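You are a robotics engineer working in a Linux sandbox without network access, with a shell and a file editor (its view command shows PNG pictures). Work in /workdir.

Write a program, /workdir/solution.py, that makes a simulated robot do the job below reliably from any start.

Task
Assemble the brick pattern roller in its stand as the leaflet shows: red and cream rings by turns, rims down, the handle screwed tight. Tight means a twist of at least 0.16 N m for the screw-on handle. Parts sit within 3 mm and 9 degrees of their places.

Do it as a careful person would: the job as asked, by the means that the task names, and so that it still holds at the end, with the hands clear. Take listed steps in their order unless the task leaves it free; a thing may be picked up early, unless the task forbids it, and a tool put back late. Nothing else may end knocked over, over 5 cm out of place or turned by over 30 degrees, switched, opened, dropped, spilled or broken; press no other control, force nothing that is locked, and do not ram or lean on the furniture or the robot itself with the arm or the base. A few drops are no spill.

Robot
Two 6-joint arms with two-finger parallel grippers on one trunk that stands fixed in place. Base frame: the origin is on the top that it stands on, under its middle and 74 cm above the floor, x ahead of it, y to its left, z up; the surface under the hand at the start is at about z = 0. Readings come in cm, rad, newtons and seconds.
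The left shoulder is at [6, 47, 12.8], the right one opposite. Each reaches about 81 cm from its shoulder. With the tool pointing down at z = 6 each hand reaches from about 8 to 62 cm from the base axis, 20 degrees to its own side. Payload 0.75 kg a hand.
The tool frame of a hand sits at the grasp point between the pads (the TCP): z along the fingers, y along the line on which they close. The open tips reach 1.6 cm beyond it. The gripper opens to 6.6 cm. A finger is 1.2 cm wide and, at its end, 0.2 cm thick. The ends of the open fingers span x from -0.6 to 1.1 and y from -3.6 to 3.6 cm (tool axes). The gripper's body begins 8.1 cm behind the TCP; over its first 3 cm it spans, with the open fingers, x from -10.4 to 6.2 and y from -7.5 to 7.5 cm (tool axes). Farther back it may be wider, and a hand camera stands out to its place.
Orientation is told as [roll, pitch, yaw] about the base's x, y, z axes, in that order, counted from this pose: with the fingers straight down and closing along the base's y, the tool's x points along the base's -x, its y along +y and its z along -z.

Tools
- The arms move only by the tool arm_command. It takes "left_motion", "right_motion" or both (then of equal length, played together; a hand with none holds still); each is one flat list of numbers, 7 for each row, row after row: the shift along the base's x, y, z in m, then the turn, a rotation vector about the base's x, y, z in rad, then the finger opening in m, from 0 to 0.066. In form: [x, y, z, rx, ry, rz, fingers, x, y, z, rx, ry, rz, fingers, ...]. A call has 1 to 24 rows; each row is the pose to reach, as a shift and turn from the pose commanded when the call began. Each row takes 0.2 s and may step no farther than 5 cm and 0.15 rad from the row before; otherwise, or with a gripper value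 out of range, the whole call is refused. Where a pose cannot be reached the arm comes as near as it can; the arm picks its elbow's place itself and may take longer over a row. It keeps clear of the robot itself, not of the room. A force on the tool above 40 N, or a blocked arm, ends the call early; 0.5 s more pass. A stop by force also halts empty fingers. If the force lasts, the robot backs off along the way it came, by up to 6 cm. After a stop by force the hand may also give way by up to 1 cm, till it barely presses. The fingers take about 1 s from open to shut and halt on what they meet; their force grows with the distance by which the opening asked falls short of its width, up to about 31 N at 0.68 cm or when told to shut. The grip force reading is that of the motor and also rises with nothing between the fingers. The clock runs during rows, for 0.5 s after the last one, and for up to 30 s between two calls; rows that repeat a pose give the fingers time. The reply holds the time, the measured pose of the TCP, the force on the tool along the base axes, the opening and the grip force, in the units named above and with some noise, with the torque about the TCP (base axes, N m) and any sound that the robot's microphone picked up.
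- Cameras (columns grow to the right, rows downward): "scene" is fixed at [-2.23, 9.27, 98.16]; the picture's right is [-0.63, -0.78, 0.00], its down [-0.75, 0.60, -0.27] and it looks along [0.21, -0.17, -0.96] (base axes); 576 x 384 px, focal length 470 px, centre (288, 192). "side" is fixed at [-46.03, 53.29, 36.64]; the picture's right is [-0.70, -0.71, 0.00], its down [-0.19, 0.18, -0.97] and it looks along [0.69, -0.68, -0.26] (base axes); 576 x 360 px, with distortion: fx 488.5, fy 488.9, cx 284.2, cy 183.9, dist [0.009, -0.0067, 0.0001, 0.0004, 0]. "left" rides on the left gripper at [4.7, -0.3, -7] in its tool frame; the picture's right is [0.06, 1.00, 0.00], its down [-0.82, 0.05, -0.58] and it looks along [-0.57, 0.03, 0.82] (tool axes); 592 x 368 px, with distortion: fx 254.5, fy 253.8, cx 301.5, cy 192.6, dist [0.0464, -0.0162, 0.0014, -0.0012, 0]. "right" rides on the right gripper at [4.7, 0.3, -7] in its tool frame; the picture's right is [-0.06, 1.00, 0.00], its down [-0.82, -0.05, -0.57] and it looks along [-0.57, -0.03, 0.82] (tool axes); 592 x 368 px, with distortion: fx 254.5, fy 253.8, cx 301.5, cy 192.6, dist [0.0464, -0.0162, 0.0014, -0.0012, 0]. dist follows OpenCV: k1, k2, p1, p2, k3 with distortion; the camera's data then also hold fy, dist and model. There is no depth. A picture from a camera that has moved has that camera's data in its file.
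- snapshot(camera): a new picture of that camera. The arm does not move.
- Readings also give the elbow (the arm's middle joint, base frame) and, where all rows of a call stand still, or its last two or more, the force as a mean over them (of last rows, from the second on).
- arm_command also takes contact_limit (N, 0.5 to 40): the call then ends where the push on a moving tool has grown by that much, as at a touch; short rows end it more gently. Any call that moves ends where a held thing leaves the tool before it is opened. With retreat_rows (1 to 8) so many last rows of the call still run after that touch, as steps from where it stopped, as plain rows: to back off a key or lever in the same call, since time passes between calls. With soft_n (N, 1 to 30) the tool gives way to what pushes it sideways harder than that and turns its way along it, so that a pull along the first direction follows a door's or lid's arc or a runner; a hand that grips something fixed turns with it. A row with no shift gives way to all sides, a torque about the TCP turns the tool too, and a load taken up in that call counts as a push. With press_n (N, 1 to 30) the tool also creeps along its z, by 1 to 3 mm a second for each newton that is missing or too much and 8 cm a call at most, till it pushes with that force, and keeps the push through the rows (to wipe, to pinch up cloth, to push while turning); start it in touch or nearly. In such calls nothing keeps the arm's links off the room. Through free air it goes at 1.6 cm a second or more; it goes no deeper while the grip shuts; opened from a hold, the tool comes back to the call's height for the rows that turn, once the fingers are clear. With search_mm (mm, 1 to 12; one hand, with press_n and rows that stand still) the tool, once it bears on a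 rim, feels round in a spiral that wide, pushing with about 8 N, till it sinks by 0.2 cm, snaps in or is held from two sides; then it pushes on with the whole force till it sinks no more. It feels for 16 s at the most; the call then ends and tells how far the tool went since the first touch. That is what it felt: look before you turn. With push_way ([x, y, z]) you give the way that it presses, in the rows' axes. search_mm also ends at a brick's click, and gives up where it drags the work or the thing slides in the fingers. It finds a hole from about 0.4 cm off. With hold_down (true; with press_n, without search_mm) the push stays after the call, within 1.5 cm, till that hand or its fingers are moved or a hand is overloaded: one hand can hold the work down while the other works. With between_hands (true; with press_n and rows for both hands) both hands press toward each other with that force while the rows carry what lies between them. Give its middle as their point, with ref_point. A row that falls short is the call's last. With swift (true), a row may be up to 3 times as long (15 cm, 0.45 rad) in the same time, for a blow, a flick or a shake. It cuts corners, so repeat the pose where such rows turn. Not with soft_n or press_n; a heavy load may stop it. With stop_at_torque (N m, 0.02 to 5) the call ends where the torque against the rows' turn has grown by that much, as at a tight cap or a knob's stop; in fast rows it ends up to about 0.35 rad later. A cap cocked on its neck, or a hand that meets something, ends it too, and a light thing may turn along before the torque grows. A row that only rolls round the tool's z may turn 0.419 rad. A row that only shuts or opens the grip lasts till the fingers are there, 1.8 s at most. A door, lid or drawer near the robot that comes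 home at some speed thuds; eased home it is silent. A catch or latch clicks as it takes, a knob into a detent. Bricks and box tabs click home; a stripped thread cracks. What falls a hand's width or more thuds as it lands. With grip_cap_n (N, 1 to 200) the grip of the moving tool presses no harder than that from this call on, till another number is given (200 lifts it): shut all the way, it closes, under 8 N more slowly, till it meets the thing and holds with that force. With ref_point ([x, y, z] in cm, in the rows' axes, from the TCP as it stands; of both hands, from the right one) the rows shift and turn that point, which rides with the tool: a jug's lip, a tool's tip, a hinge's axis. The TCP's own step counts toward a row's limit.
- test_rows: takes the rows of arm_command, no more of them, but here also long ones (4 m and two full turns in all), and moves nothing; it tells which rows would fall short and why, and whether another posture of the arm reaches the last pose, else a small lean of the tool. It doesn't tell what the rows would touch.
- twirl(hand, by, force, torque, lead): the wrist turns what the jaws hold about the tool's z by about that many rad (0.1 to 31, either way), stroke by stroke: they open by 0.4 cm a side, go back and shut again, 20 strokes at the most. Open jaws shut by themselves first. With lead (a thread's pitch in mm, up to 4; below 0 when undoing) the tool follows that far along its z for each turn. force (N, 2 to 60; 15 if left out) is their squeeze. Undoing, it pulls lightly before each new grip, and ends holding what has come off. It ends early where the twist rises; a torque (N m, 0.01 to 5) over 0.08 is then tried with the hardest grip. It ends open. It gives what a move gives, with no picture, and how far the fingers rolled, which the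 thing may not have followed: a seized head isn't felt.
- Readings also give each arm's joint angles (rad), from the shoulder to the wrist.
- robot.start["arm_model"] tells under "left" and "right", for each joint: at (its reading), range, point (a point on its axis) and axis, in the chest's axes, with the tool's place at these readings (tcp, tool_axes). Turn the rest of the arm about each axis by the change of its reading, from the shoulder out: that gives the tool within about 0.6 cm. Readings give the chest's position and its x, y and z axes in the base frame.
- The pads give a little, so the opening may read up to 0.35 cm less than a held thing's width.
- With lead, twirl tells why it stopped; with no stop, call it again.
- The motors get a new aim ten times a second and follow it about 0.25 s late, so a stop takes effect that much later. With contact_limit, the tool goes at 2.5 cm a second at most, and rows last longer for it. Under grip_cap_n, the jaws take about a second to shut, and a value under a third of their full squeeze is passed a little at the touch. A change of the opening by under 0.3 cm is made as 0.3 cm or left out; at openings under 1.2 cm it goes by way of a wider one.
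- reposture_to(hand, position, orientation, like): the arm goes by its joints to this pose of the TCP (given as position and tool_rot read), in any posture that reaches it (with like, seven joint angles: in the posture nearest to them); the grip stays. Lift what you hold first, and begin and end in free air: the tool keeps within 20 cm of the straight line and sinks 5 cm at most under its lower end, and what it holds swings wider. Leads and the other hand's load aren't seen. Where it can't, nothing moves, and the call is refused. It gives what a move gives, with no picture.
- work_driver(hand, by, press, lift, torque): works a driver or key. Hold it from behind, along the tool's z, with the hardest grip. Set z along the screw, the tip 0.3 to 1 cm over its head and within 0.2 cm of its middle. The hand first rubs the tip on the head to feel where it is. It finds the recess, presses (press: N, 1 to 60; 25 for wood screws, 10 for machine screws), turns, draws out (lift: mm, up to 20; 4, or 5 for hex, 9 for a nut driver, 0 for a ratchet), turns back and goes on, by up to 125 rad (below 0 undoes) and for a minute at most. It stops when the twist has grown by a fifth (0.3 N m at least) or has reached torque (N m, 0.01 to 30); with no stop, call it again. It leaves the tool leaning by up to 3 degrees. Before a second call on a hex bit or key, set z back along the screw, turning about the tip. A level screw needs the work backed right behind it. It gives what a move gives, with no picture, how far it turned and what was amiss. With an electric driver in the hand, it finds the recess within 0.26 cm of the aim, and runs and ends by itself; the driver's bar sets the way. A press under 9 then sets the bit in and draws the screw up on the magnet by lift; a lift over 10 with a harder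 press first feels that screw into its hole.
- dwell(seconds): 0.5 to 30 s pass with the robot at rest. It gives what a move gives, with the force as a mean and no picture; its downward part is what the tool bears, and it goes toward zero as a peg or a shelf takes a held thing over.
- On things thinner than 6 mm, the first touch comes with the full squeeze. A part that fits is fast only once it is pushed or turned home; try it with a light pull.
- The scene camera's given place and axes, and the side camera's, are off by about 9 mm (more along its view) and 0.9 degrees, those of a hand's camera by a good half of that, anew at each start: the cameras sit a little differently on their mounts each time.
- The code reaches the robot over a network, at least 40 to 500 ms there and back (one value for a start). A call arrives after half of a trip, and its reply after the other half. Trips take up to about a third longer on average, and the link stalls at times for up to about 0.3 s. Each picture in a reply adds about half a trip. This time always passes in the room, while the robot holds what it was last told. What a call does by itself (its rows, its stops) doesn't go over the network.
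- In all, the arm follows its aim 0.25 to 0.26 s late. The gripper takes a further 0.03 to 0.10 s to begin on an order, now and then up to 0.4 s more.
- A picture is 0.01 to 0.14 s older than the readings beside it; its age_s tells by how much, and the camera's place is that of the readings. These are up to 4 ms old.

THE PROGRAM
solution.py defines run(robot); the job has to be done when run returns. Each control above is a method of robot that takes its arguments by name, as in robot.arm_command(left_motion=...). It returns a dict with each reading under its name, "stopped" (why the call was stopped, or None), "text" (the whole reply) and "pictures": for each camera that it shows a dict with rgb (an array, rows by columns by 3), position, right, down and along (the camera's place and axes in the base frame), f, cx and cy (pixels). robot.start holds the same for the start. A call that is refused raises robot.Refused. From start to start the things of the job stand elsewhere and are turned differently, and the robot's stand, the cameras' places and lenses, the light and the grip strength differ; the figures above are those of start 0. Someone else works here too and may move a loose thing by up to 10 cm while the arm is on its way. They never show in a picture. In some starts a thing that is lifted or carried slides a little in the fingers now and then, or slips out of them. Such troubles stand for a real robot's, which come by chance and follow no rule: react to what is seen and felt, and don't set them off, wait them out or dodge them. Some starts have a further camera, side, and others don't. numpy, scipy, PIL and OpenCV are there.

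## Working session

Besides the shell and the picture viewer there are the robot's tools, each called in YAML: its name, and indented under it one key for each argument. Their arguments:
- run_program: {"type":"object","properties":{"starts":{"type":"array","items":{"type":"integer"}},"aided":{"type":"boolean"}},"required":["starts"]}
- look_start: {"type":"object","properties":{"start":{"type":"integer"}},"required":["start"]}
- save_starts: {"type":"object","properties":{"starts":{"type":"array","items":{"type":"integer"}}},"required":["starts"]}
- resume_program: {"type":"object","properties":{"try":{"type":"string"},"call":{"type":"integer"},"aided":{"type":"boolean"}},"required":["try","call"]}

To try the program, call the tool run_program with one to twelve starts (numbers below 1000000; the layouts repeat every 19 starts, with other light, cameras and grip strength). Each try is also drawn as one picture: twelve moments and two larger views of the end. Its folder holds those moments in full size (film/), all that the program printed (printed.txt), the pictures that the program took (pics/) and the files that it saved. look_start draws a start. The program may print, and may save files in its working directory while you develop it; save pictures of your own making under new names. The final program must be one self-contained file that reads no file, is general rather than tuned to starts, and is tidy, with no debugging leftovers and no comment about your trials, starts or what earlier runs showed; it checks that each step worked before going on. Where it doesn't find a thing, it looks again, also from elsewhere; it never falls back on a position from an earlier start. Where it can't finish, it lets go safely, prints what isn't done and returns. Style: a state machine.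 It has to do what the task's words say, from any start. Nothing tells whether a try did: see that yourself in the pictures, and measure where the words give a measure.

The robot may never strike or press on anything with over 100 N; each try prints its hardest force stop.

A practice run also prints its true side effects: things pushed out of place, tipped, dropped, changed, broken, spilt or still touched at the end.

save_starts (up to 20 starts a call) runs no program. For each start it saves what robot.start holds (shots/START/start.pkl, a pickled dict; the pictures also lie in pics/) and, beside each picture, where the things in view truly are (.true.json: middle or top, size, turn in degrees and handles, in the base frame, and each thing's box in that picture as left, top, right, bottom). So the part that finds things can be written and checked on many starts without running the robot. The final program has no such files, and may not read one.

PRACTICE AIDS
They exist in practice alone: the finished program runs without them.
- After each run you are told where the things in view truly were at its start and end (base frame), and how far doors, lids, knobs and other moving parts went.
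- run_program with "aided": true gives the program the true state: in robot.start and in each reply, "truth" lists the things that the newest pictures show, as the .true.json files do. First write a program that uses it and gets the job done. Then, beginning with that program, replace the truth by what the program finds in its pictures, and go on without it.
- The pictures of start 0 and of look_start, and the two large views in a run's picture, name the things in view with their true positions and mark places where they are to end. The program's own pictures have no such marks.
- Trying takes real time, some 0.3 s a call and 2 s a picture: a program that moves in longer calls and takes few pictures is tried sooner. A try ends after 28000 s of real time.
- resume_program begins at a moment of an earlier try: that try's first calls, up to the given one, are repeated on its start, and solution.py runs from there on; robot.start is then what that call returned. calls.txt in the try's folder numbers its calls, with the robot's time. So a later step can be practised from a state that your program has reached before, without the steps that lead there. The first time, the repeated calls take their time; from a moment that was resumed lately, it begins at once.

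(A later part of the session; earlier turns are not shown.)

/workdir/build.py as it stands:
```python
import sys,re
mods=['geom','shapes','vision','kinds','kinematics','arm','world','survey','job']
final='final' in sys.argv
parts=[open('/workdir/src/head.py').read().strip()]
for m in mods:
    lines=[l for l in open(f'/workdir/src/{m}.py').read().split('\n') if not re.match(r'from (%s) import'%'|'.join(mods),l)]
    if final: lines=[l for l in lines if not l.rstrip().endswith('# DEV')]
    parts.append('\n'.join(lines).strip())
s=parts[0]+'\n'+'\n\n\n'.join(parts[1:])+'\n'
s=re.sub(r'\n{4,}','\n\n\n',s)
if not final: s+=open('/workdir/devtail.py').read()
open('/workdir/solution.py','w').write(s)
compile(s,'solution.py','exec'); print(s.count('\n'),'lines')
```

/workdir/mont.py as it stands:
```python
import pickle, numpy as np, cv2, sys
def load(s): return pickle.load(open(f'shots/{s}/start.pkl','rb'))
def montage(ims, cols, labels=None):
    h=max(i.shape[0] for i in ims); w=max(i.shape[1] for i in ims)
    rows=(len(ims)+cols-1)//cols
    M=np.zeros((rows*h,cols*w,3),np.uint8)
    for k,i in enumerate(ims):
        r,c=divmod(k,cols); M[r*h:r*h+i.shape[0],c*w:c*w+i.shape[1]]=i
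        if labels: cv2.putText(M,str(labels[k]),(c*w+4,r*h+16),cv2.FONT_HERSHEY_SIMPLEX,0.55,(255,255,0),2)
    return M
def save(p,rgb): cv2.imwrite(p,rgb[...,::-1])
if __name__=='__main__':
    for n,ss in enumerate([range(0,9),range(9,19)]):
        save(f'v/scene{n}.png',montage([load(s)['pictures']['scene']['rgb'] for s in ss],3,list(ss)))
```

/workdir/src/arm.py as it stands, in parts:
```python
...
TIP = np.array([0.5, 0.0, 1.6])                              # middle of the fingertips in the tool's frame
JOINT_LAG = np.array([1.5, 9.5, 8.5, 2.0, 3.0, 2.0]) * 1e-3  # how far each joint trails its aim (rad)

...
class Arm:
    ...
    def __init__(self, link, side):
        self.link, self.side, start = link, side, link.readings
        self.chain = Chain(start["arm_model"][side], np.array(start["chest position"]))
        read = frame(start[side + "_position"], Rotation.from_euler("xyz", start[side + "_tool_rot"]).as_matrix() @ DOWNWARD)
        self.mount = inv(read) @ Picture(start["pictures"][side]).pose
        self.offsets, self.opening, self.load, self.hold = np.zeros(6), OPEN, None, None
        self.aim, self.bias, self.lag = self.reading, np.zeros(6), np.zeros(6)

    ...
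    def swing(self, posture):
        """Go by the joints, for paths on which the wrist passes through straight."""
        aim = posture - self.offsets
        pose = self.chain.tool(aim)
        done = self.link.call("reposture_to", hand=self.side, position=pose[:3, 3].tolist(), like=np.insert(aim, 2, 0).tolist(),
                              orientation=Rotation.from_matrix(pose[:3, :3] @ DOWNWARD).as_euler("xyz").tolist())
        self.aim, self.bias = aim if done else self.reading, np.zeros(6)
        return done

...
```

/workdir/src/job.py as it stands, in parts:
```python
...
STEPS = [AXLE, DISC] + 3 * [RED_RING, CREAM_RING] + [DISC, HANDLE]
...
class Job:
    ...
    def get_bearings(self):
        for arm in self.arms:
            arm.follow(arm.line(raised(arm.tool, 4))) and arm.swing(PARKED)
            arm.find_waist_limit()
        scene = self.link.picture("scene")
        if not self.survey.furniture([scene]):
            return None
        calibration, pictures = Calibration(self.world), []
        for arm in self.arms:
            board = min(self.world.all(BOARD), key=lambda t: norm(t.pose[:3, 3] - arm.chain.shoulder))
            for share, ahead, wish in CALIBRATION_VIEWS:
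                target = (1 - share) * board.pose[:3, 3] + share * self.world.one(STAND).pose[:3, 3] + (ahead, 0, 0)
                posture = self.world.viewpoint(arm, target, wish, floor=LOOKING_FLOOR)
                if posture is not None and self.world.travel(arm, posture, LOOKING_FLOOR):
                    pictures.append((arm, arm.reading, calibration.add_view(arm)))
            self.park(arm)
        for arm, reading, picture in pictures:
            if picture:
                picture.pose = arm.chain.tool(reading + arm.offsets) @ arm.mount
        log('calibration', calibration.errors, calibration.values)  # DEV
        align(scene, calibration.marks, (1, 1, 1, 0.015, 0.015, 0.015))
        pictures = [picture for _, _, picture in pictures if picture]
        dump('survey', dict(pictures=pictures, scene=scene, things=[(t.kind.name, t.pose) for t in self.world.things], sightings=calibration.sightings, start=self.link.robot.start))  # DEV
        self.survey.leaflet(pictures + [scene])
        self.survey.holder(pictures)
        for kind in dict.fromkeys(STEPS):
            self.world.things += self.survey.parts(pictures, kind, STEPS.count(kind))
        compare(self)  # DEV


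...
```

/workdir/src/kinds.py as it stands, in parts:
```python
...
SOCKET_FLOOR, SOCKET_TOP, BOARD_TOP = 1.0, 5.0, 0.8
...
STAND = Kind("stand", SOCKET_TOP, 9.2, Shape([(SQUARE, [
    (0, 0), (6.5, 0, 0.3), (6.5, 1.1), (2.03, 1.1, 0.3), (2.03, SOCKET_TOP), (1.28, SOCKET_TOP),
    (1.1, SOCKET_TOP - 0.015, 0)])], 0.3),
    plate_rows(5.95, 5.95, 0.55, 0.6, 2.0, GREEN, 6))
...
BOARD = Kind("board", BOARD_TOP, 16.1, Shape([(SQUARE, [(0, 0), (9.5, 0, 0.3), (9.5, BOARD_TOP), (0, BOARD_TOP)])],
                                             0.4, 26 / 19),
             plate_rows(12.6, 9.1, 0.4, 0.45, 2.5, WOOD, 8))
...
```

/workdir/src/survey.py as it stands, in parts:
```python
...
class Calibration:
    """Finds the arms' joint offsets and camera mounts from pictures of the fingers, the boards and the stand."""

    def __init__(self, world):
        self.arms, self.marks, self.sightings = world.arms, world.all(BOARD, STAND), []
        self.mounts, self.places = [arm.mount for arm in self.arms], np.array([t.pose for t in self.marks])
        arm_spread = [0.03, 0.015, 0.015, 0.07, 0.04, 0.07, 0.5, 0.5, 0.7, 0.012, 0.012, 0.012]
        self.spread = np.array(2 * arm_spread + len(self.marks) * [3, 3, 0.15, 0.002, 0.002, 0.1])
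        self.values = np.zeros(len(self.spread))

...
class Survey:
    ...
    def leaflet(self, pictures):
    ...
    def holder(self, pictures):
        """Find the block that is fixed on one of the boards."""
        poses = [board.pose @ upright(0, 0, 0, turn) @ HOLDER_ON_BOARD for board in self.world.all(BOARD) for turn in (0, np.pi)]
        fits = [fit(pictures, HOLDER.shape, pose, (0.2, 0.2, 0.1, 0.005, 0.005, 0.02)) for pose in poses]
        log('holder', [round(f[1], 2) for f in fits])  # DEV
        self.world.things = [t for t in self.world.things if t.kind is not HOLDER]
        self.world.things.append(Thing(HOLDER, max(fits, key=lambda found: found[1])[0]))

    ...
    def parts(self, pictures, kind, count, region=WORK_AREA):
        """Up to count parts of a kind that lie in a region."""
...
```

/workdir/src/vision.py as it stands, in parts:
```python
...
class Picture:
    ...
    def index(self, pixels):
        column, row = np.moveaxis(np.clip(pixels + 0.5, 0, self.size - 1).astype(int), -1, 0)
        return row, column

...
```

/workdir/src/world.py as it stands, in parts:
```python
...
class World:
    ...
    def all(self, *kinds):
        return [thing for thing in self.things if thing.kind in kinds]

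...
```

View /workdir/v/a.png

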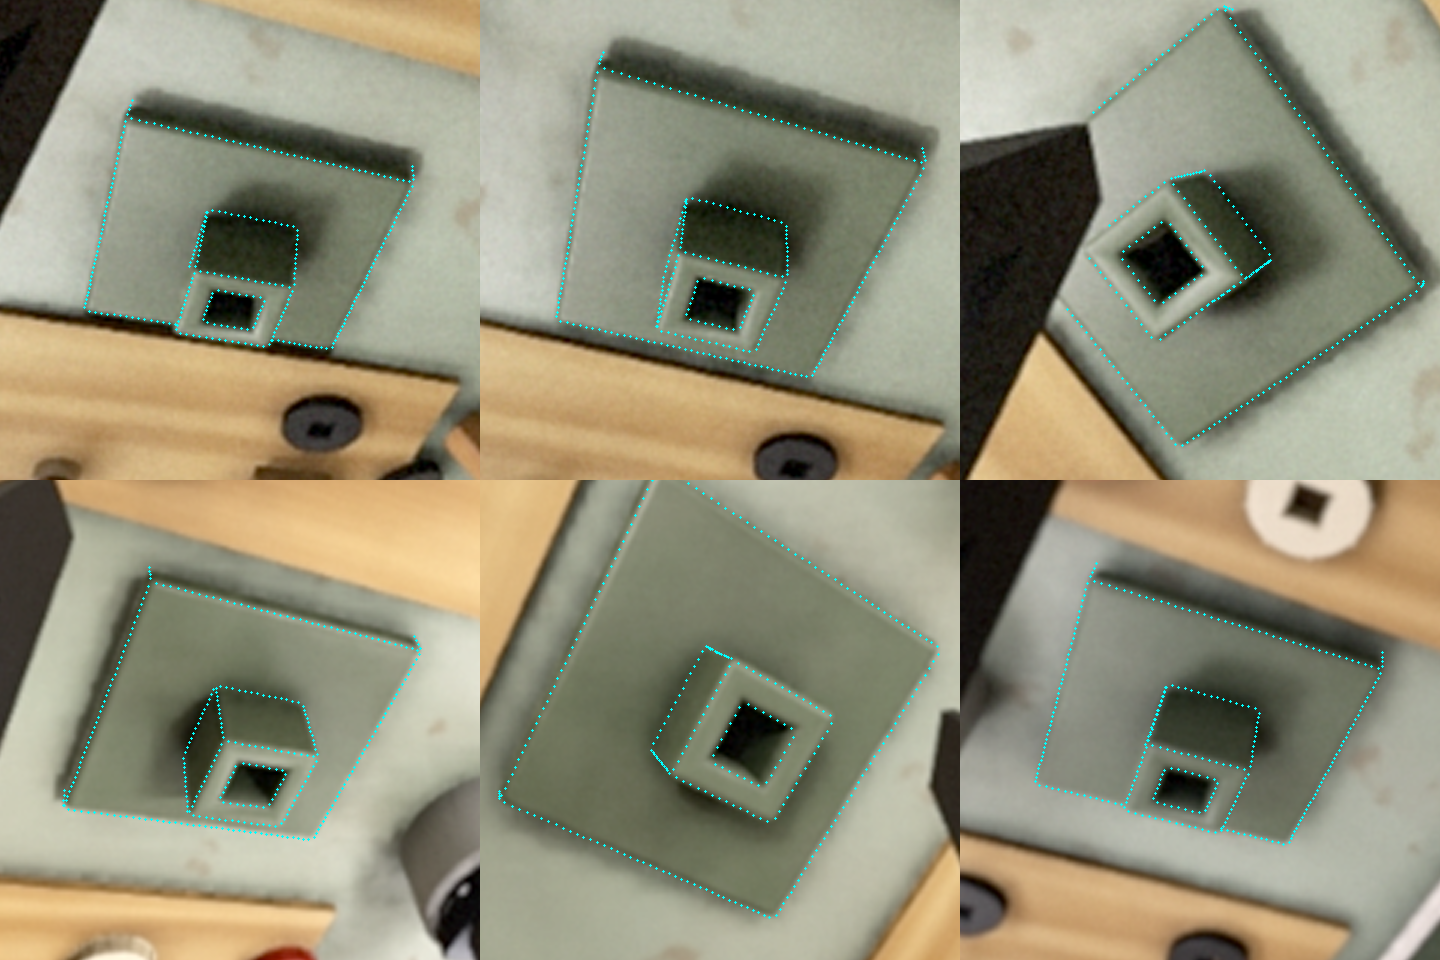

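```bash
cd /workdir && python - <<'EOF'
import json,glob
for s in range(19):
    T={}
    for f in sorted(glob.glob(f'shots/{s}/pics/*.true.json')):
        for x in json.load(open(f))['things']: T[(x['name'],tuple(x['centre']))]=x
    for (n,c),x in T.items():
        if n=='roller axle': print(s,{k:v for k,v in x.items() if k not in('name','box')},end=' ')
    for (n,c),x in T.items():
        if n in('roller stand','roller leaflet'): print(n[7:],c[:2],x['yaw'],end=' ')
    print(len(T))
EOF
```

```text
0 {'centre': [25.5, -27.5, 8.3], 'size': [3.0, 3.0, 14.6], 'yaw': -90.0, 'tilt': 0, 'foot_top_z': [1.0, 15.6]} stand (17.3, -2.1) -89.0 leaflet (46.6, -9.7) -89.0 15
1 {'centre': [43.8, -21.1, 1.4], 'size': [3.0, 3.0, 14.6], 'yaw': -73.0, 'tilt': 94, 'foot_top_z': [-0.6, 3.4]} stand (17.5, -2.0) -97.0 leaflet (48.6, 1.3) -90.0 15
2 {'centre': [35.5, -32.5, 8.3], 'size': [3.0, 3.0, 14.6], 'yaw': -90.0, 'tilt': 0, 'foot_top_z': [1.0, 15.6]} stand (28.5, -9.1) -82.0 leaflet (57.1, -10.6) -86.0 15
3 {'centre': [20.5, -22.5, 8.3], 'size': [3.0, 3.0, 14.6], 'yaw': -90.0, 'tilt': 0, 'foot_top_z': [1.0, 15.6]} stand (14.4, 3.8) -88.0 16
4 {'centre': [44.5, -22.2, 5.7], 'size': [3.0, 3.0, 14.6], 'yaw': -175.0, 'tilt': 48, 'foot_top_z': [-0.3, 11.8]} stand (21.4, -8.2) -79.0 leaflet (53.7, -5.8) -89.0 15
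5 {'centre': [43.6, -17.9, 5.8], 'size': [3.0, 3.0, 14.6], 'yaw': 0.0, 'tilt': 47, 'foot_top_z': [-0.3, 11.8]} stand (22.1, -2.8) -96.0 leaflet (53.5, -5.8) -91.0 14
6 {'centre': [39.0, -18.1, 6.1], 'size': [3.0, 3.0, 14.6], 'yaw': 88.0, 'tilt': 43, 'foot_top_z': [-0.3, 12.5]} stand (17.4, -5.5) -90.0 leaflet (47.7, -3.5) -90.0 15
7 {'centre': [37.1, -24.8, 8.1], 'size': [3.0, 3.0, 14.6], 'yaw': 13.0, 'tilt': 0, 'foot_top_z': [0.8, 15.4]} stand (22.2, 3.0) -83.0 leaflet (52.1, -2.4) -90.0 16
8 {'centre': [49.3, -33.4, 1.3], 'size': [3.0, 3.0, 14.6], 'yaw': -85.0, 'tilt': 96, 'foot_top_z': [-0.9, 3.5]} stand (21.6, -2.1) -88.0 leaflet (52.4, -0.6) -91.0 15
9 {'centre': [35.5, -27.5, 8.3], 'size': [3.0, 3.0, 14.6], 'yaw': -90.0, 'tilt': 0, 'foot_top_z': [1.0, 15.6]} stand (27.1, -4.0) -94.0 leaflet (58.3, -3.0) -90.0 15
10 {'centre': [24.8, -23.2, 8.3], 'size': [3.0, 3.0, 14.6], 'yaw': -92.0, 'tilt': 0, 'foot_top_z': [1.0, 15.6]} stand (16.6, 0.9) -98.0 leaflet (47.0, -4.7) -88.0 16
11 {'centre': [43.1, -32.5, 1.4], 'size': [3.0, 3.0, 14.6], 'yaw': -98.0, 'tilt': 94, 'foot_top_z': [-1.2, 3.9]} stand (17.5, -3.8) -76.0 leaflet (48.0, -2.9) -91.0 15
12 {'centre': [43.8, -29.1, 5.5], 'size': [3.0, 3.0, 14.6], 'yaw': 177.0, 'tilt': 50, 'foot_top_z': [-0.3, 11.4]} stand (23.0, -9.5) -80.0 leaflet (52.4, -7.9) -86.0 15
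13 {'centre': [44.1, -30.4, 1.3], 'size': [3.0, 3.0, 14.6], 'yaw': -79.0, 'tilt': 96, 'foot_top_z': [-0.9, 3.5]} stand (18.2, -4.8) -92.0 leaflet (48.5, -4.7) -89.0 15
14 {'centre': [24.9, -27.9, 8.3], 'size': [3.0, 3.0, 14.6], 'yaw': -88.0, 'tilt': 0, 'foot_top_z': [1.0, 15.6]} stand (16.1, -3.1) -99.0 leaflet (47.5, -4.1) -89.0 15
15 {'centre': [38.4, -19.6, 5.8], 'size': [3.0, 3.0, 14.6], 'yaw': -87.0, 'tilt': 46, 'foot_top_z': [-0.3, 12.0]} stand (15.6, -0.6) -92.0 leaflet (47.4, 0.3) -89.0 16
16 {'centre': [32.9, -38.9, 1.3], 'size': [3.0, 3.0, 14.6], 'yaw': 2.0, 'tilt': 96, 'foot_top_z': [-0.9, 3.5]} stand (15.6, 2.0) -83.0 leaflet (46.5, 6.8) -93.0 15
17 {'centre': [38.6, -19.4, 6.1], 'size': [3.0, 3.0, 14.6], 'yaw': -2.0, 'tilt': 43, 'foot_top_z': [-0.3, 12.5]} stand (17.4, -4.2) -95.0 leaflet (47.6, -9.3) -91.0 15
18 {'centre': [25.5, -22.5, 8.3], 'size': [3.0, 3.0, 14.6], 'yaw': -90.0, 'tilt': 0, 'foot_top_z': [1.0, 15.6]} stand (16.7, 2.2) -89.0 leaflet (47.9, 0.0) -88.0 16
```

```bash
cd /workdir && python - <<'EOF'
from mont import *
ss=[1,8,11,13,16,4]
save('v/a.png',montage([load(s)['pictures']['scene']['rgb'] for s in ss],3,ss))
EOF
```

```text
(no output)
```

View /workdir/v/a.png

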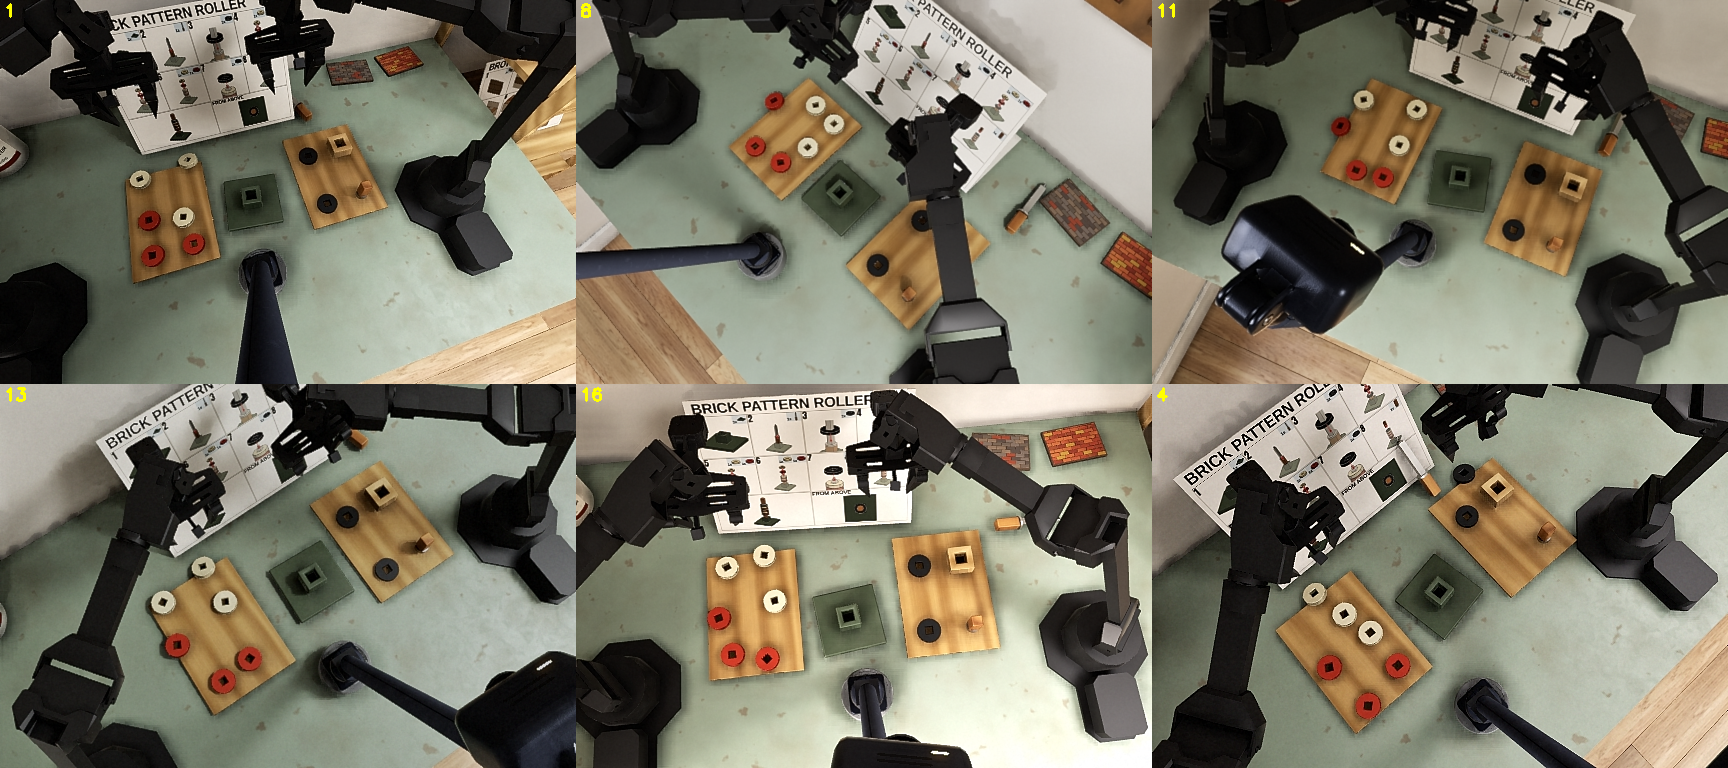

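```bash
cd /workdir && python - <<'EOF'
import re
def sub(path,a,b,count=1):
    s=open(path).read(); assert a in s,(path,a); open(path,'w').write(s.replace(a,b,count))
sub('src/kinds.py','''    (0, 0), (6.5, 0, 0.3), (6.5, 1.1), (2.03, 1.1, 0.3), (2.03, SOCKET_TOP), (1.28, SOCKET_TOP),
    (1.1, SOCKET_TOP - 0.015, 0)])], 0.3),''','''    (0, 0), (6.42, 0, 0), (6.42, 1.3), (2.11, 1.3, 0), (2.11, SOCKET_TOP), (1.14, SOCKET_TOP),
    (1.1, SOCKET_TOP - 0.015, 0)])], 0.25),''')
sub('src/survey.py','world.arms, world.all(BOARD, STAND), []','world.arms, world.all(BOARD), []')
sub('src/survey.py','pictures of the fingers, the boards and the stand','pictures of the fingers and the boards')
sub('src/arm.py',"JOINT_LAG =","JOINT_SAG = np.array([0.0, 10.0, 7.0, 0.0, 0.0, 0.0]) * 1e-3  # how far its weight takes each joint past its aim (rad)\nJOINT_LAG =")
sub('src/arm.py',"self.reading, np.zeros(6), np.zeros(6)","self.reading, -JOINT_SAG, np.zeros(6)")
sub('src/arm.py',"aim if done else self.reading, np.zeros(6)","aim if done else self.reading, -JOINT_SAG")
sub('src/job.py',"""        self.survey.leaflet(pictures + [scene])
        self.survey.holder(pictures)
        for kind in dict.fromkeys(STEPS):
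            self.world.things += self.survey.parts(pictures, kind, STEPS.count(kind))
""","")
sub('src/job.py',"start=self.link.robot.start))","start=self.link.robot.start, arms=[(a.offsets, a.mount) for a in self.arms]))")
EOF
cat > ed.py <<'EOF'
def sub(path,a,b,count=1):
    path='/workdir/'+path
    s=open(path).read(); assert a in s,(path,a); open(path,'w').write(s.replace(a,b,count))
def between(path,a,b,new):
    """replace from the start of a up to (not including) b; b=None: to the end"""
    path='/workdir/'+path
    s=open(path).read(); i=s.index(a); j=s.index(b,i) if b else len(s); open(path,'w').write(s[:i]+new+s[j:])
EOF
python build.py
```

```text
1114 lines
```

run_program:
  starts: [191,194,197,198,201,203,206]
  aided: true

```text
start 191: the program ran to its end; ended at 61 s after 37 calls; force stops 0; side effects: none; picture: runs/014_start191/film.png
truly, at the start (base frame, cm): roller stand middle [17.5, -2.0, 2.5], turned -97.0 degrees; roller axle middle [43.8, -21.1, 1.4], turned -73.0 degrees; end disc middle [11.5, -19.0, 1.3], turned -90.0 degrees; red pattern ring middle [11.2, 22.1, 1.4], turned -90.0 degrees; cream pattern ring middle [18.1, 14.4, 1.4], turned 76.0 degrees; red pattern ring middle [11.1, 13.1, 1.4], turned -90.0 degrees; cream pattern ring middle [31.2, 23.1, 1.4], turned -78.0 degrees; red pattern ring middle [19.7, 22.1, 1.4], turned -90.0 degrees; cream pattern ring middle [33.3, 11.1, 1.2], turned 60.0 degrees; end disc middle [25.5, -19.0, 1.3], turned -90.0 degrees; screw-on handle middle [11.5, -28.0, 3.6], turned -90.0 degrees; roller leaflet middle [48.6, 1.3, 13.3], turned -90.0 degrees; ring parts board middle [19.7, 17.6, 0.4], turned -90.0 degrees; axle parts board middle [19.5, -23.5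, 1.9], turned -90.0 degrees; grey trial tile middle [51.0, -41.5, 0.4], turned -99.0 degrees
truly, at the end (base frame, cm): roller stand middle [17.5, -2.0, 2.5], turned -97.0 degrees; roller axle middle [43.8, -21.1, 1.4], turned -73.0 degrees; end disc middle [11.5, -19.0, 1.3], turned -90.0 degrees; red pattern ring middle [11.2, 22.1, 1.4], turned -90.0 degrees; cream pattern ring middle [18.1, 14.4, 1.4], turned 76.0 degrees; red pattern ring middle [11.1, 13.1, 1.4], turned -90.0 degrees; cream pattern ring middle [31.2, 23.1, 1.4], turned -78.0 degrees; red pattern ring middle [19.7, 22.1, 1.4], turned -90.0 degrees; cream pattern ring middle [33.3, 11.1, 1.2], turned 60.0 degrees; end disc middle [25.5, -19.0, 1.3], turned -90.0 degrees; screw-on handle middle [11.5, -28.0, 3.6], turned -90.0 degrees; axle parts board middle [19.5, -23.5, 1.9], turned -90.0 degrees; sealed plaster tub middle [48.5, 56.5, 6.4], turned -75.0 degrees; ring parts board middle [19.7, 17.6, 0.4], turned -90.0 degrees; grey trial tile middle [51.0, -41.5, 0.4], turned -99.0 degrees; red trial tile middle [51.0, -58.5, 0.4], turned -84.0 degrees

start 194: the program ran to its end; ended at 59 s after 37 calls; force stops 0; side effects: none; picture: runs/014_start194/film.png
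truly, at the start (base frame, cm): roller stand middle [21.4, -8.2, 2.5], turned -79.0 degrees; roller axle middle [44.5, -22.3, 5.7], turned -175.0 degrees; end disc middle [38.6, -30.4, 1.0], turned -177.0 degrees; red pattern ring middle [13.9, 16.0, 1.4], turned 134.0 degrees; cream pattern ring middle [24.5, 7.0, 1.4], turned -90.0 degrees; red pattern ring middle [16.0, 7.0, 1.4], turned -90.0 degrees; cream pattern ring middle [38.1, 10.6, 1.2], turned -91.0 degrees; red pattern ring middle [24.4, 17.2, 1.4], turned -27.0 degrees; cream pattern ring middle [30.8, 8.6, 1.4], turned 82.0 degrees; end disc middle [30.5, -24.0, 1.3], turned -90.0 degrees; screw-on handle middle [16.5, -33.0, 3.6], turned -90.0 degrees; ring parts board middle [24.5, 11.5, 0.4], turned -90.0 degrees; roller leaflet middle [53.7, -5.8, 13.3], turned -89.0 degrees; axle parts board middle [24.5, -28.5, 1.9], turned -90.0 degrees; grey trial tile middle [56.0, -46.5, 0.4], turned -99.0 degrees
truly, at the end (base frame, cm): roller stand middle [21.4, -8.2, 2.5], turned -79.0 degrees; roller axle middle [44.5, -22.3, 5.7], turned -175.0 degrees; end disc middle [38.6, -30.4, 1.0], turned -177.0 degrees; red pattern ring middle [13.9, 16.0, 1.4], turned 134.0 degrees; cream pattern ring middle [24.5, 7.0, 1.4], turned -90.0 degrees; red pattern ring middle [16.0, 7.0, 1.4], turned -90.0 degrees; cream pattern ring middle [38.1, 10.6, 1.2], turned -91.0 degrees; red pattern ring middle [24.4, 17.2, 1.4], turned -27.0 degrees; cream pattern ring middle [30.8, 8.6, 1.4], turned 82.0 degrees; end disc middle [30.5, -24.0, 1.3], turned -90.0 degrees; screw-on handle middle [16.5, -33.0, 3.6], turned -90.0 degrees; axle parts board middle [24.5, -28.5, 1.9], turned -90.0 degrees; sealed plaster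 tub middle [53.5, 51.5, 6.4], turned -75.0 degrees; ring parts board middle [24.5, 11.5, 0.4], turned -90.0 degrees; grey trial tile middle [56.0, -46.5, 0.4], turned -99.0 degrees

start 197: the program ran to its end; ended at 62 s after 37 calls; force stops 0; side effects: none; picture: runs/014_start197/film.png
truly, at the start (base frame, cm): roller stand middle [22.2, 3.0, 2.5], turned -83.0 degrees; roller axle middle [37.1, -24.8, 8.1], turned 13.0 degrees; end disc middle [16.5, -14.0, 1.3], turned -90.0 degrees; red pattern ring middle [12.8, 26.6, 1.4], turned -137.0 degrees; cream pattern ring middle [25.4, 19.1, 1.4], turned -122.0 degrees; red pattern ring middle [16.0, 17.0, 1.4], turned -90.0 degrees; cream pattern ring middle [37.9, 31.1, 1.1], turned -84.0 degrees; red pattern ring middle [23.0, 29.2, 1.4], turned -33.0 degrees; cream pattern ring middle [33.0, 17.0, 1.4], turned -90.0 degrees; end disc middle [30.5, -14.0, 1.3], turned -90.0 degrees; screw-on handle middle [16.5, -23.0, 3.6], turned -90.0 degrees; ring parts board middle [24.5, 21.5, 0.4], turned -90.0 degrees; axle parts board middle [24.5, -18.5, 1.9], turned -90.0 degrees; roller leaflet middle [52.1, -2.4, 13.3], turned -90.0 degrees
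truly, at the end (base frame, cm): roller stand middle [22.2, 3.0, 2.5], turned -83.0 degrees; roller axle middle [37.1, -24.8, 8.1], turned 13.0 degrees; end disc middle [16.5, -14.0, 1.3], turned -90.0 degrees; red pattern ring middle [12.8, 26.6, 1.4], turned -137.0 degrees; cream pattern ring middle [25.4, 19.1, 1.4], turned -122.0 degrees; red pattern ring middle [16.0, 17.0, 1.4], turned -90.0 degrees; cream pattern ring middle [37.9, 31.1, 1.1], turned -84.0 degrees; red pattern ring middle [23.0, 29.2, 1.4], turned -33.0 degrees; cream pattern ring middle [33.0, 17.0, 1.4], turned -90.0 degrees; end disc middle [30.5, -14.0, 1.3], turned -90.0 degrees; screw-on handle middle [16.5, -23.0, 3.6], turned -90.0 degrees; ring parts board middle [24.5, 21.5, 0.4], turned -90.0 degrees; axle parts board middle [24.5, -18.5, 1.9], turned -90.0 degrees; sealed plaster tub middle [53.5, 61.5, 6.4], turned -75.0 degrees; grey trial tile middle [56.0, -36.5, 0.4], turned -99.0 degrees; red trial tile middle [56.0, -53.5, 0.4], turned -84.0 degrees

start 198: the program ran to its end; ended at 64 s after 37 calls; force stops 0; side effects: none; picture: runs/014_start198/film.png
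truly, at the start (base frame, cm): roller stand middle [21.6, -2.1, 2.5], turned -88.0 degrees; roller axle middle [49.3, -33.4, 1.3], turned -85.0 degrees; end disc middle [16.5, -19.0, 1.3], turned -90.0 degrees; red pattern ring middle [16.0, 21.0, 1.4], turned -90.0 degrees; cream pattern ring middle [24.5, 12.0, 1.4], turned -90.0 degrees; red pattern ring middle [17.5, 13.7, 1.4], turned 147.0 degrees; cream pattern ring middle [33.3, 18.7, 1.4], turned 56.0 degrees; red pattern ring middle [27.1, 26.9, 1.1], turned 164.0 degrees; cream pattern ring middle [33.0, 12.0, 1.4], turned -90.0 degrees; end disc middle [30.5, -19.0, 1.3], turned -90.0 degrees; screw-on handle middle [16.5, -28.0, 3.6], turned -90.0 degrees; ring parts board middle [24.5, 16.5, 0.4], turned -90.0 degrees; roller leaflet middle [52.4, -0.6, 13.3], turned -91.0 degrees; axle parts board middle [24.5, -23.5, 1.9], turned -90.0 degrees; grey trial tile middle [56.0, -41.5, 0.4], turned -99.0 degrees
truly, at the end (base frame, cm): roller stand middle [21.6, -2.1, 2.5], turned -88.0 degrees; roller axle middle [49.3, -33.4, 1.3], turned -85.0 degrees; end disc middle [16.5, -19.0, 1.3], turned -90.0 degrees; red pattern ring middle [16.0, 21.0, 1.4], turned -90.0 degrees; cream pattern ring middle [24.5, 12.0, 1.4], turned -90.0 degrees; red pattern ring middle [17.5, 13.7, 1.4], turned 147.0 degrees; cream pattern ring middle [33.3, 18.7, 1.4], turned 56.0 degrees; red pattern ring middle [27.1, 26.9, 1.1], turned 164.0 degrees; cream pattern ring middle [33.0, 12.0, 1.4], turned -90.0 degrees; end disc middle [30.5, -19.0, 1.3], turned -90.0 degrees; screw-on handle middle [16.5, -28.0, 3.6], turned -90.0 degrees; axle parts board middle [24.5, -23.5, 1.9], turned -90.0 degrees; ring parts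 board middle [24.5, 16.5, 0.4], turned -90.0 degrees; grey trial tile middle [56.0, -41.5, 0.4], turned -99.0 degrees

start 201: the program ran to its end; ended at 61 s after 37 calls; force stops 0; side effects: none; picture: runs/014_start201/film.png
truly, at the start (base frame, cm): roller stand middle [17.5, -3.8, 2.5], turned -76.0 degrees; roller axle middle [43.1, -32.5, 1.4], turned -98.0 degrees; end disc middle [11.5, -19.0, 1.3], turned -90.0 degrees; red pattern ring middle [10.5, 18.8, 1.4], turned 4.0 degrees; cream pattern ring middle [19.8, 12.3, 1.4], turned -92.0 degrees; red pattern ring middle [11.3, 12.5, 1.4], turned -92.0 degrees; cream pattern ring middle [27.0, 24.8, 1.4], turned 122.0 degrees; red pattern ring middle [18.8, 26.9, 1.2], turned 96.0 degrees; cream pattern ring middle [29.6, 12.2, 1.4], turned 82.0 degrees; end disc middle [25.5, -19.0, 1.3], turned -90.0 degrees; screw-on handle middle [11.5, -28.0, 3.6], turned -90.0 degrees; roller leaflet middle [48.0, -2.9, 13.3], turned -91.0 degrees; ring parts board middle [20.0, 16.8, 0.4], turned -92.0 degrees; axle parts board middle [19.5, -23.5, 1.9], turned -90.0 degrees; grey trial tile middle [51.0, -41.6, 0.4], turned -98.0 degrees
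truly, at the end (base frame, cm): roller stand middle [17.5, -3.8, 2.5], turned -76.0 degrees; roller axle middle [43.1, -32.5, 1.4], turned -98.0 degrees; end disc middle [11.5, -19.0, 1.3], turned -90.0 degrees; red pattern ring middle [10.5, 18.8, 1.4], turned 4.0 degrees; cream pattern ring middle [19.8, 12.3, 1.4], turned -92.0 degrees; red pattern ring middle [11.3, 12.5, 1.4], turned -92.0 degrees; cream pattern ring middle [27.0, 24.8, 1.4], turned 122.0 degrees; red pattern ring middle [18.8, 26.9, 1.2], turned 96.0 degrees; cream pattern ring middle [29.6, 12.2, 1.4], turned 82.0 degrees; end disc middle [25.5, -19.0, 1.3], turned -90.0 degrees; screw-on handle middle [11.5, -28.0, 3.6], turned -90.0 degrees; axle parts board middle [19.5, -23.5, 1.9], turned -90.0 degrees; sealed plaster tub middle [48.5, 56.5, 6.4], turned -75.0 degrees; ring parts board middle [20.0, 16.8, 0.4], turned -92.0 degrees; grey trial tile middle [51.0, -41.6, 0.4], turned -98.0 degrees; red trial tile middle [51.0, -58.5, 0.4], turned -84.0 degrees

start 203: the program ran to its end; ended at 67 s after 37 calls; force stops 0; side effects: none; picture: runs/014_start203/film.png
truly, at the start (base frame, cm): roller stand middle [18.2, -4.8, 2.5], turned -92.0 degrees; roller axle middle [44.1, -30.4, 1.3], turned -79.0 degrees; end disc middle [11.5, -19.0, 1.3], turned -90.0 degrees; red pattern ring middle [11.0, 21.0, 1.4], turned -90.0 degrees; cream pattern ring middle [24.2, 12.4, 1.4], turned -25.0 degrees; red pattern ring middle [11.8, 14.4, 1.4], turned 22.0 degrees; cream pattern ring middle [31.1, 22.9, 1.4], turned -55.0 degrees; red pattern ring middle [22.0, 24.9, 1.4], turned -26.0 degrees; cream pattern ring middle [33.0, 12.3, 1.2], turned 74.0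 degrees; end disc middle [25.5, -19.0, 1.3], turned -90.0 degrees; screw-on handle middle [11.5, -28.0, 3.6], turned -90.0 degrees; roller leaflet middle [48.5, -4.7, 13.3], turned -89.0 degrees; axle parts board middle [19.5, -23.5, 1.9], turned -90.0 degrees; ring parts board middle [19.5, 16.5, 0.4], turned -90.0 degrees; grey trial tile middle [51.0, -41.5, 0.4], turned -99.0 degrees
truly, at the end (base frame, cm): roller stand middle [18.2, -4.8, 2.5], turned -92.0 degrees; roller axle middle [44.1, -30.4, 1.3], turned -79.0 degrees; end disc middle [11.5, -19.0, 1.3], turned -90.0 degrees; red pattern ring middle [11.0, 21.0, 1.4], turned -90.0 degrees; cream pattern ring middle [24.2, 12.4, 1.4], turned -25.0 degrees; red pattern ring middle [11.8, 14.4, 1.4], turned 22.0 degrees; cream pattern ring middle [31.1, 22.9, 1.4], turned -55.0 degrees; red pattern ring middle [22.0, 24.9, 1.4], turned -26.0 degrees; cream pattern ring middle [33.0, 12.3, 1.2], turned 74.0 degrees; end disc middle [25.5, -19.0, 1.3], turned -90.0 degrees; screw-on handle middle [11.5, -28.0, 3.6], turned -90.0 degrees; axle parts board middle [19.5, -23.5, 1.9], turned -90.0 degrees; sealed plaster tub middle [48.5, 56.5, 6.4], turned -75.0 degrees; grey trial tile middle [51.0, -41.5, 0.4], turned -99.0 degrees; ring parts board middle [19.5, 16.5, 0.4], turned -90.0 degrees; red trial tile middle [51.0, -58.5, 0.4], turned -84.0 degrees

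start 206: the program ran to its end; ended at 69 s after 37 calls; force stops 0; side effects: none; picture: runs/014_start206/film.png
truly, at the start (base frame, cm): roller stand middle [15.6, 2.0, 2.5], turned -83.0 degrees; roller axle middle [32.8, -38.9, 1.3], turned 2.0 degrees; end disc middle [11.5, -14.0, 1.3], turned -90.0 degrees; red pattern ring middle [11.0, 26.0, 1.4], turned -90.0 degrees; cream pattern ring middle [21.2, 16.9, 1.4], turned 8.0 degrees; red pattern ring middle [9.4, 19.1, 1.4], turned -141.0 degrees; cream pattern ring middle [29.6, 26.5, 1.4], turned 24.0 degrees; red pattern ring middle [18.8, 28.5, 1.4], turned 17.0 degrees; cream pattern ring middle [31.4, 18.5, 1.4], turned 166.0 degrees; end disc middle [25.5, -14.0, 1.3], turned -90.0 degrees; screw-on handle middle [11.5, -23.0, 3.6], turned -90.0 degrees; roller leaflet middle [46.5, 6.8, 13.3], turned -93.0 degrees; axle parts board middle [19.5, -18.5, 1.9], turned -90.0 degrees; ring parts board middle [19.5, 21.5, 0.4], turned -90.0 degrees
truly, at the end (base frame, cm): roller stand middle [15.6, 2.0, 2.5], turned -83.0 degrees; roller axle middle [32.8, -38.9, 1.3], turned 2.0 degrees; end disc middle [11.5, -14.0, 1.3], turned -90.0 degrees; red pattern ring middle [11.0, 26.0, 1.4], turned -90.0 degrees; cream pattern ring middle [21.2, 16.9, 1.4], turned 8.0 degrees; red pattern ring middle [9.4, 19.1, 1.4], turned -141.0 degrees; cream pattern ring middle [29.6, 26.5, 1.4], turned 24.0 degrees; red pattern ring middle [18.8, 28.5, 1.4], turned 17.0 degrees; cream pattern ring middle [31.4, 18.5, 1.4], turned 166.0 degrees; end disc middle [25.5, -14.0, 1.3], turned -90.0 degrees; screw-on handle middle [11.5, -23.0, 3.6], turned -90.0 degrees; ring parts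 board middle [19.5, 21.5, 0.4], turned -90.0 degrees; sealed plaster tub middle [48.5, 61.5, 6.4], turned -75.0 degrees; axle parts board middle [19.5, -18.5, 1.9], turned -90.0 degrees; grey trial tile middle [51.0, -36.5, 0.4], turned -99.0 degrees; red trial tile middle [51.0, -53.5, 0.4], turned -84.0 degrees
```

```bash
cd /workdir && for d in runs/014_*; do echo $d; grep -E "truth (board|stand)" $d/log.txt | sed 's/.*truth//' | cut -c1-100; grep calibration $d/log.txt | cut -c1-400; done; grep miss runs/014_start191/log.txt
```

```text
runs/014_start191
 board [ 19.5   -23.41    0.337] err [-0.    0.09 -1.56] yaw err 0.2 tilt 0.0/0
 board [19.451 17.545  0.411] err [-0.25 -0.06  0.01] yaw err -0.2 tilt 0.0/0
 stand [15.784 -1.326  2.5  ] err [-1.72  0.67  0.  ] yaw err 0.9 tilt 0.0/0
60 calibration [1.222 0.794 1.255 0.66  3.331 1.297 1.125 6.6   5.966 0.789 1.779 3.52  2.613 1.669 6.757 0.446 1.561 2.633 1.007 3.866 7.23  0.869 1.023 0.813 0.888 1.39  1.306 0.865 1.444 0.863 0.631 1.442 1.531 0.595 0.577 2.37 0.643 2.545 0.904 1.075 1.387 1.259] [ 0.006  0.004 -0.017 -0.005  0.007  0.01  -0.012 -0.529  0.658  0.003 -0.008 -0.005  0.003 -0.001 -0.     0.016 -0.009 -0.044 -0.41
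runs/014_start194
 board [ 24.615 -28.225   0.384] err [ 0.12  0.28 -1.52] yaw err 0.0 tilt 0.1/0
 board [24.572 11.8    0.401] err [0.07 0.3  0.  ] yaw err 0.1 tilt 0.1/0
 stand [19.756 -9.182  2.501] err [-1.64 -0.98  0.  ] yaw err 0.5 tilt 0.0/0
59 calibration [0.431 1.371 0.646 0.546 1.283 0.806 0.616 5.436 0.353 1.474 1.251 0.31  1.135 3.379 0.367 1.031 1.141 0.518 1.324 1.477 0.348 1.313 0.665 0.508 0.843 1.089 0.689 1.26  1.136 1.354 1.922 0.698 1.053 1.39  0.274 3.213 0.797 0.568 0.654 0.885] [-0.011 -0.001  0.002  0.013  0.009  0.024 -0.305  0.256 -0.846 -0.005  0.01   0.    -0.017 -0.005 -0.004  0.064 -0.009  0.008  0.129  0.005  0
runs/014_start197
 board [ 24.387 -18.409   0.323] err [-0.11  0.09 -1.58] yaw err 0.4 tilt 0.1/0
 board [24.077 21.618  0.423] err [-0.42  0.12  0.02] yaw err 0.4 tilt 0.1/0
 stand [20.541  1.946  2.5  ] err [-1.66 -1.05  0.  ] yaw err -0.7 tilt 0.0/0
62 calibration [0.622 1.031 1.136 0.867 0.78  1.049 0.37  6.104 0.685 1.182 1.004 0.966 1.351 0.873 0.734 2.202 5.991 1.066 0.851 0.907 0.216 0.729 3.862 0.303 1.499 1.826 0.361 1.347 0.299 0.903 3.999 0.53  0.917 0.599 0.329 5.218 0.652 0.237 1.549 4.897] [-0.019 -0.001 -0.006  0.032  0.039 -0.039  0.326 -0.508 -0.383 -0.003  0.013 -0.004 -0.001 -0.002  0.001  0.017 -0.008  0.095 -0.185  0.207 -0
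runs/014_start198
 board [ 25.06  -23.107   0.027] err [ 0.56  0.39 -1.87] yaw err -0.4 tilt 0.0/0
 board [25.03  17.112  0.136] err [ 0.53  0.61 -0.26] yaw err -0.3 tilt 0.1/0
 stand [22.855 -1.96   2.5  ] err [ 1.26  0.14 -0.  ] yaw err -1.4 tilt 0.0/0
64 calibration [0.696 1.472 1.899 1.181 0.796 2.666 0.848 6.452 1.145 2.352 3.324 0.666 7.422 4.217 0.452 1.92  5.19  0.863 5.921 6.294 0.445 2.001 2.683 0.375 5.584 4.074 0.371 1.274 1.052 0.341 4.548 0.294 3.513 3.107 0.356 3.206 3.528 0.427 3.108 6.112] [ 0.006 -0.003 -0.017 -0.058  0.02   0.028  0.244 -0.246  0.958  0.006 -0.013  0.02   0.015 -0.005 -0.043 -0.026  0.015 -0.027  0.542 -0.642  1
runs/014_start201
 board [ 19.961 -23.114   0.255] err [ 0.46  0.39 -1.64] yaw err 0.5 tilt 0.0/0
 board [20.056 17.222  0.451] err [0.06 0.42 0.05] yaw err 0.9 tilt 0.0/0
 stand [16.643 -4.837  2.5  ] err [-0.86 -1.04  0.  ] yaw err -0.4 tilt 0.0/0
61 calibration [0.803 0.742 0.983 0.703 1.603 4.063 0.427 7.553 0.387 1.102 0.501 0.551 0.649 3.164 0.688 0.468 0.971 0.426 1.081 2.716 0.581 4.783 3.529 1.247 7.502 1.769 0.488 5.871 0.943 1.736 4.259 0.872 0.702 1.034 0.273 0.523 1.203 0.571 0.967 1.583] [ 0.    -0.002 -0.    -0.025  0.006  0.004  0.049  0.027  0.148 -0.001 -0.006  0.007  0.004  0.    -0.002  0.023 -0.037  0.101  0.302 -0.331 -0
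runs/014_start203
 board [ 19.233 -23.703   0.323] err [-0.27 -0.2  -1.58] yaw err -0.0 tilt 0.0/0
 board [19.127 16.435  0.334] err [-0.37 -0.06 -0.07] yaw err -0.0 tilt 0.1/0
 stand [17.548 -3.979  2.5  ] err [-0.65  0.82  0.  ] yaw err -0.7 tilt 0.0/0
67 calibration [0.385 0.769 6.864 0.373 2.497 7.442 0.215 1.56  0.369 0.68  4.824 0.41  1.044 0.995 0.356 2.043 1.802 0.31  1.319 5.768 0.382 1.045 1.797 0.732 1.323 1.64  0.691 0.671 0.68  1.157 4.668 0.571 0.872 1.186 0.413 0.838 1.623 0.466 2.368 5.781] [ 0.     0.006 -0.017  0.022  0.014  0.013 -0.02  -0.41   0.131  0.008  0.003  0.004  0.011 -0.     0.004 -0.029  0.006 -0.078 -0.265 -0.311 -0
runs/014_start206
 board [ 19.218 -18.171   0.417] err [-0.28  0.33 -1.48] yaw err -0.3 tilt 0.0/0
 board [19.278 21.913  0.308] err [-0.22  0.41 -0.09] yaw err -0.2 tilt 0.1/0
 stand [16.     2.252  2.5  ] err [0.4  0.25 0.  ] yaw err -0.2 tilt 0.0/0
69 calibration [1.105 1.345 3.823 0.815 4.576 4.398 0.265 1.363 5.525 0.34  0.649 1.367 0.252 1.379 0.173 1.8   1.152 0.343 3.773 6.037 0.261 3.045 8.012 0.184 1.28  3.151] [ 0.025 -0.027 -0.024 -0.049  0.004 -0.017 -0.592 -0.301  2.854 -0.005  0.008 -0.007 -0.033 -0.012 -0.002  0.11   0.018 -0.029  0.273 -0.114  0.423 -0.     0.006 -0.005 -0.578 -0.185  0.017  0.    -0.001 -0.001 -0.811  0.222 -0
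1     miss left [ 2. -5. -9.  0. -1.  0.] bias [ -0. -10.  -7.  -0.  -0.  -0.]
4     miss right [-0. -5. -6. -0. -4. -0.] bias [ -0. -10.  -7.  -0.  -0.  -0.]
10     miss left [ 7. -7. 12. -3. -4.  6.] bias [ -0. -10.  -7.  -0.  -0.  -0.]
14     miss left [-6.  7. -3.  1. -4. -6.] bias [ -4.  -6. -14.   2.   2.  -3.]
16     miss left [ 0.  7. -3.  3.  4.  5.] bias [ -1. -10. -13.   1.   5.  -0.]
20     miss left [ 1. -3. -1. -6.  3. -1.] bias [ -1. -14. -11.  -0.   3.  -3.]
22     miss left [-13. -12.  -5.  13.  14. -18.] bias [ -1. -12. -10.   4.   1.  -2.]
24     miss left [12.  2.  8. -7. -9. 10.] bias [ 7. -5. -8. -4. -8.  9.]
28     miss left [ 2.  5. -4. -6. -4.  2.] bias [ -1.  -6. -12.  -0.  -2.   3.]
32     miss left [ 10. -20.   7.  -0.   2.   9.] bias [ -2.  -9. -10.   3.   1.   1.]
35     miss right [-0.  3.  5.  2. -2.  5.] bias [ -0. -10.  -7.  -0.  -0.  -0.]
38     miss right [ 3.  2. -3. -7. -3.  4.] bias [  0. -12. -10.  -1.   1.  -3.]
42     miss right [ 0. -3.  2.  3.  5. -7.] bias [ -1. -13.  -8.   3.   3.  -5.]
44     miss right [-6. -3. -0. -2.  1. -6.] bias [ -2. -12. -10.   1.  -0.  -1.]
48     miss right [ 4. -1. -5. -4.  5. 16.] bias [  2. -10.  -9.   2.  -1.   3.]
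52     miss right [ 2.  2.  3. -1. -9. -8.] bias [-1. -9. -6.  5. -4. -7.]
56     miss right [-2.  8. -8.  5.  5.  0.] bias [ -2. -10.  -8.   6.   2.  -2.]
60     miss right [ 11. -19.   5.  -1.   6.   6.] bias [ -1. -15.  -3.   3.  -1.  -2.]
```

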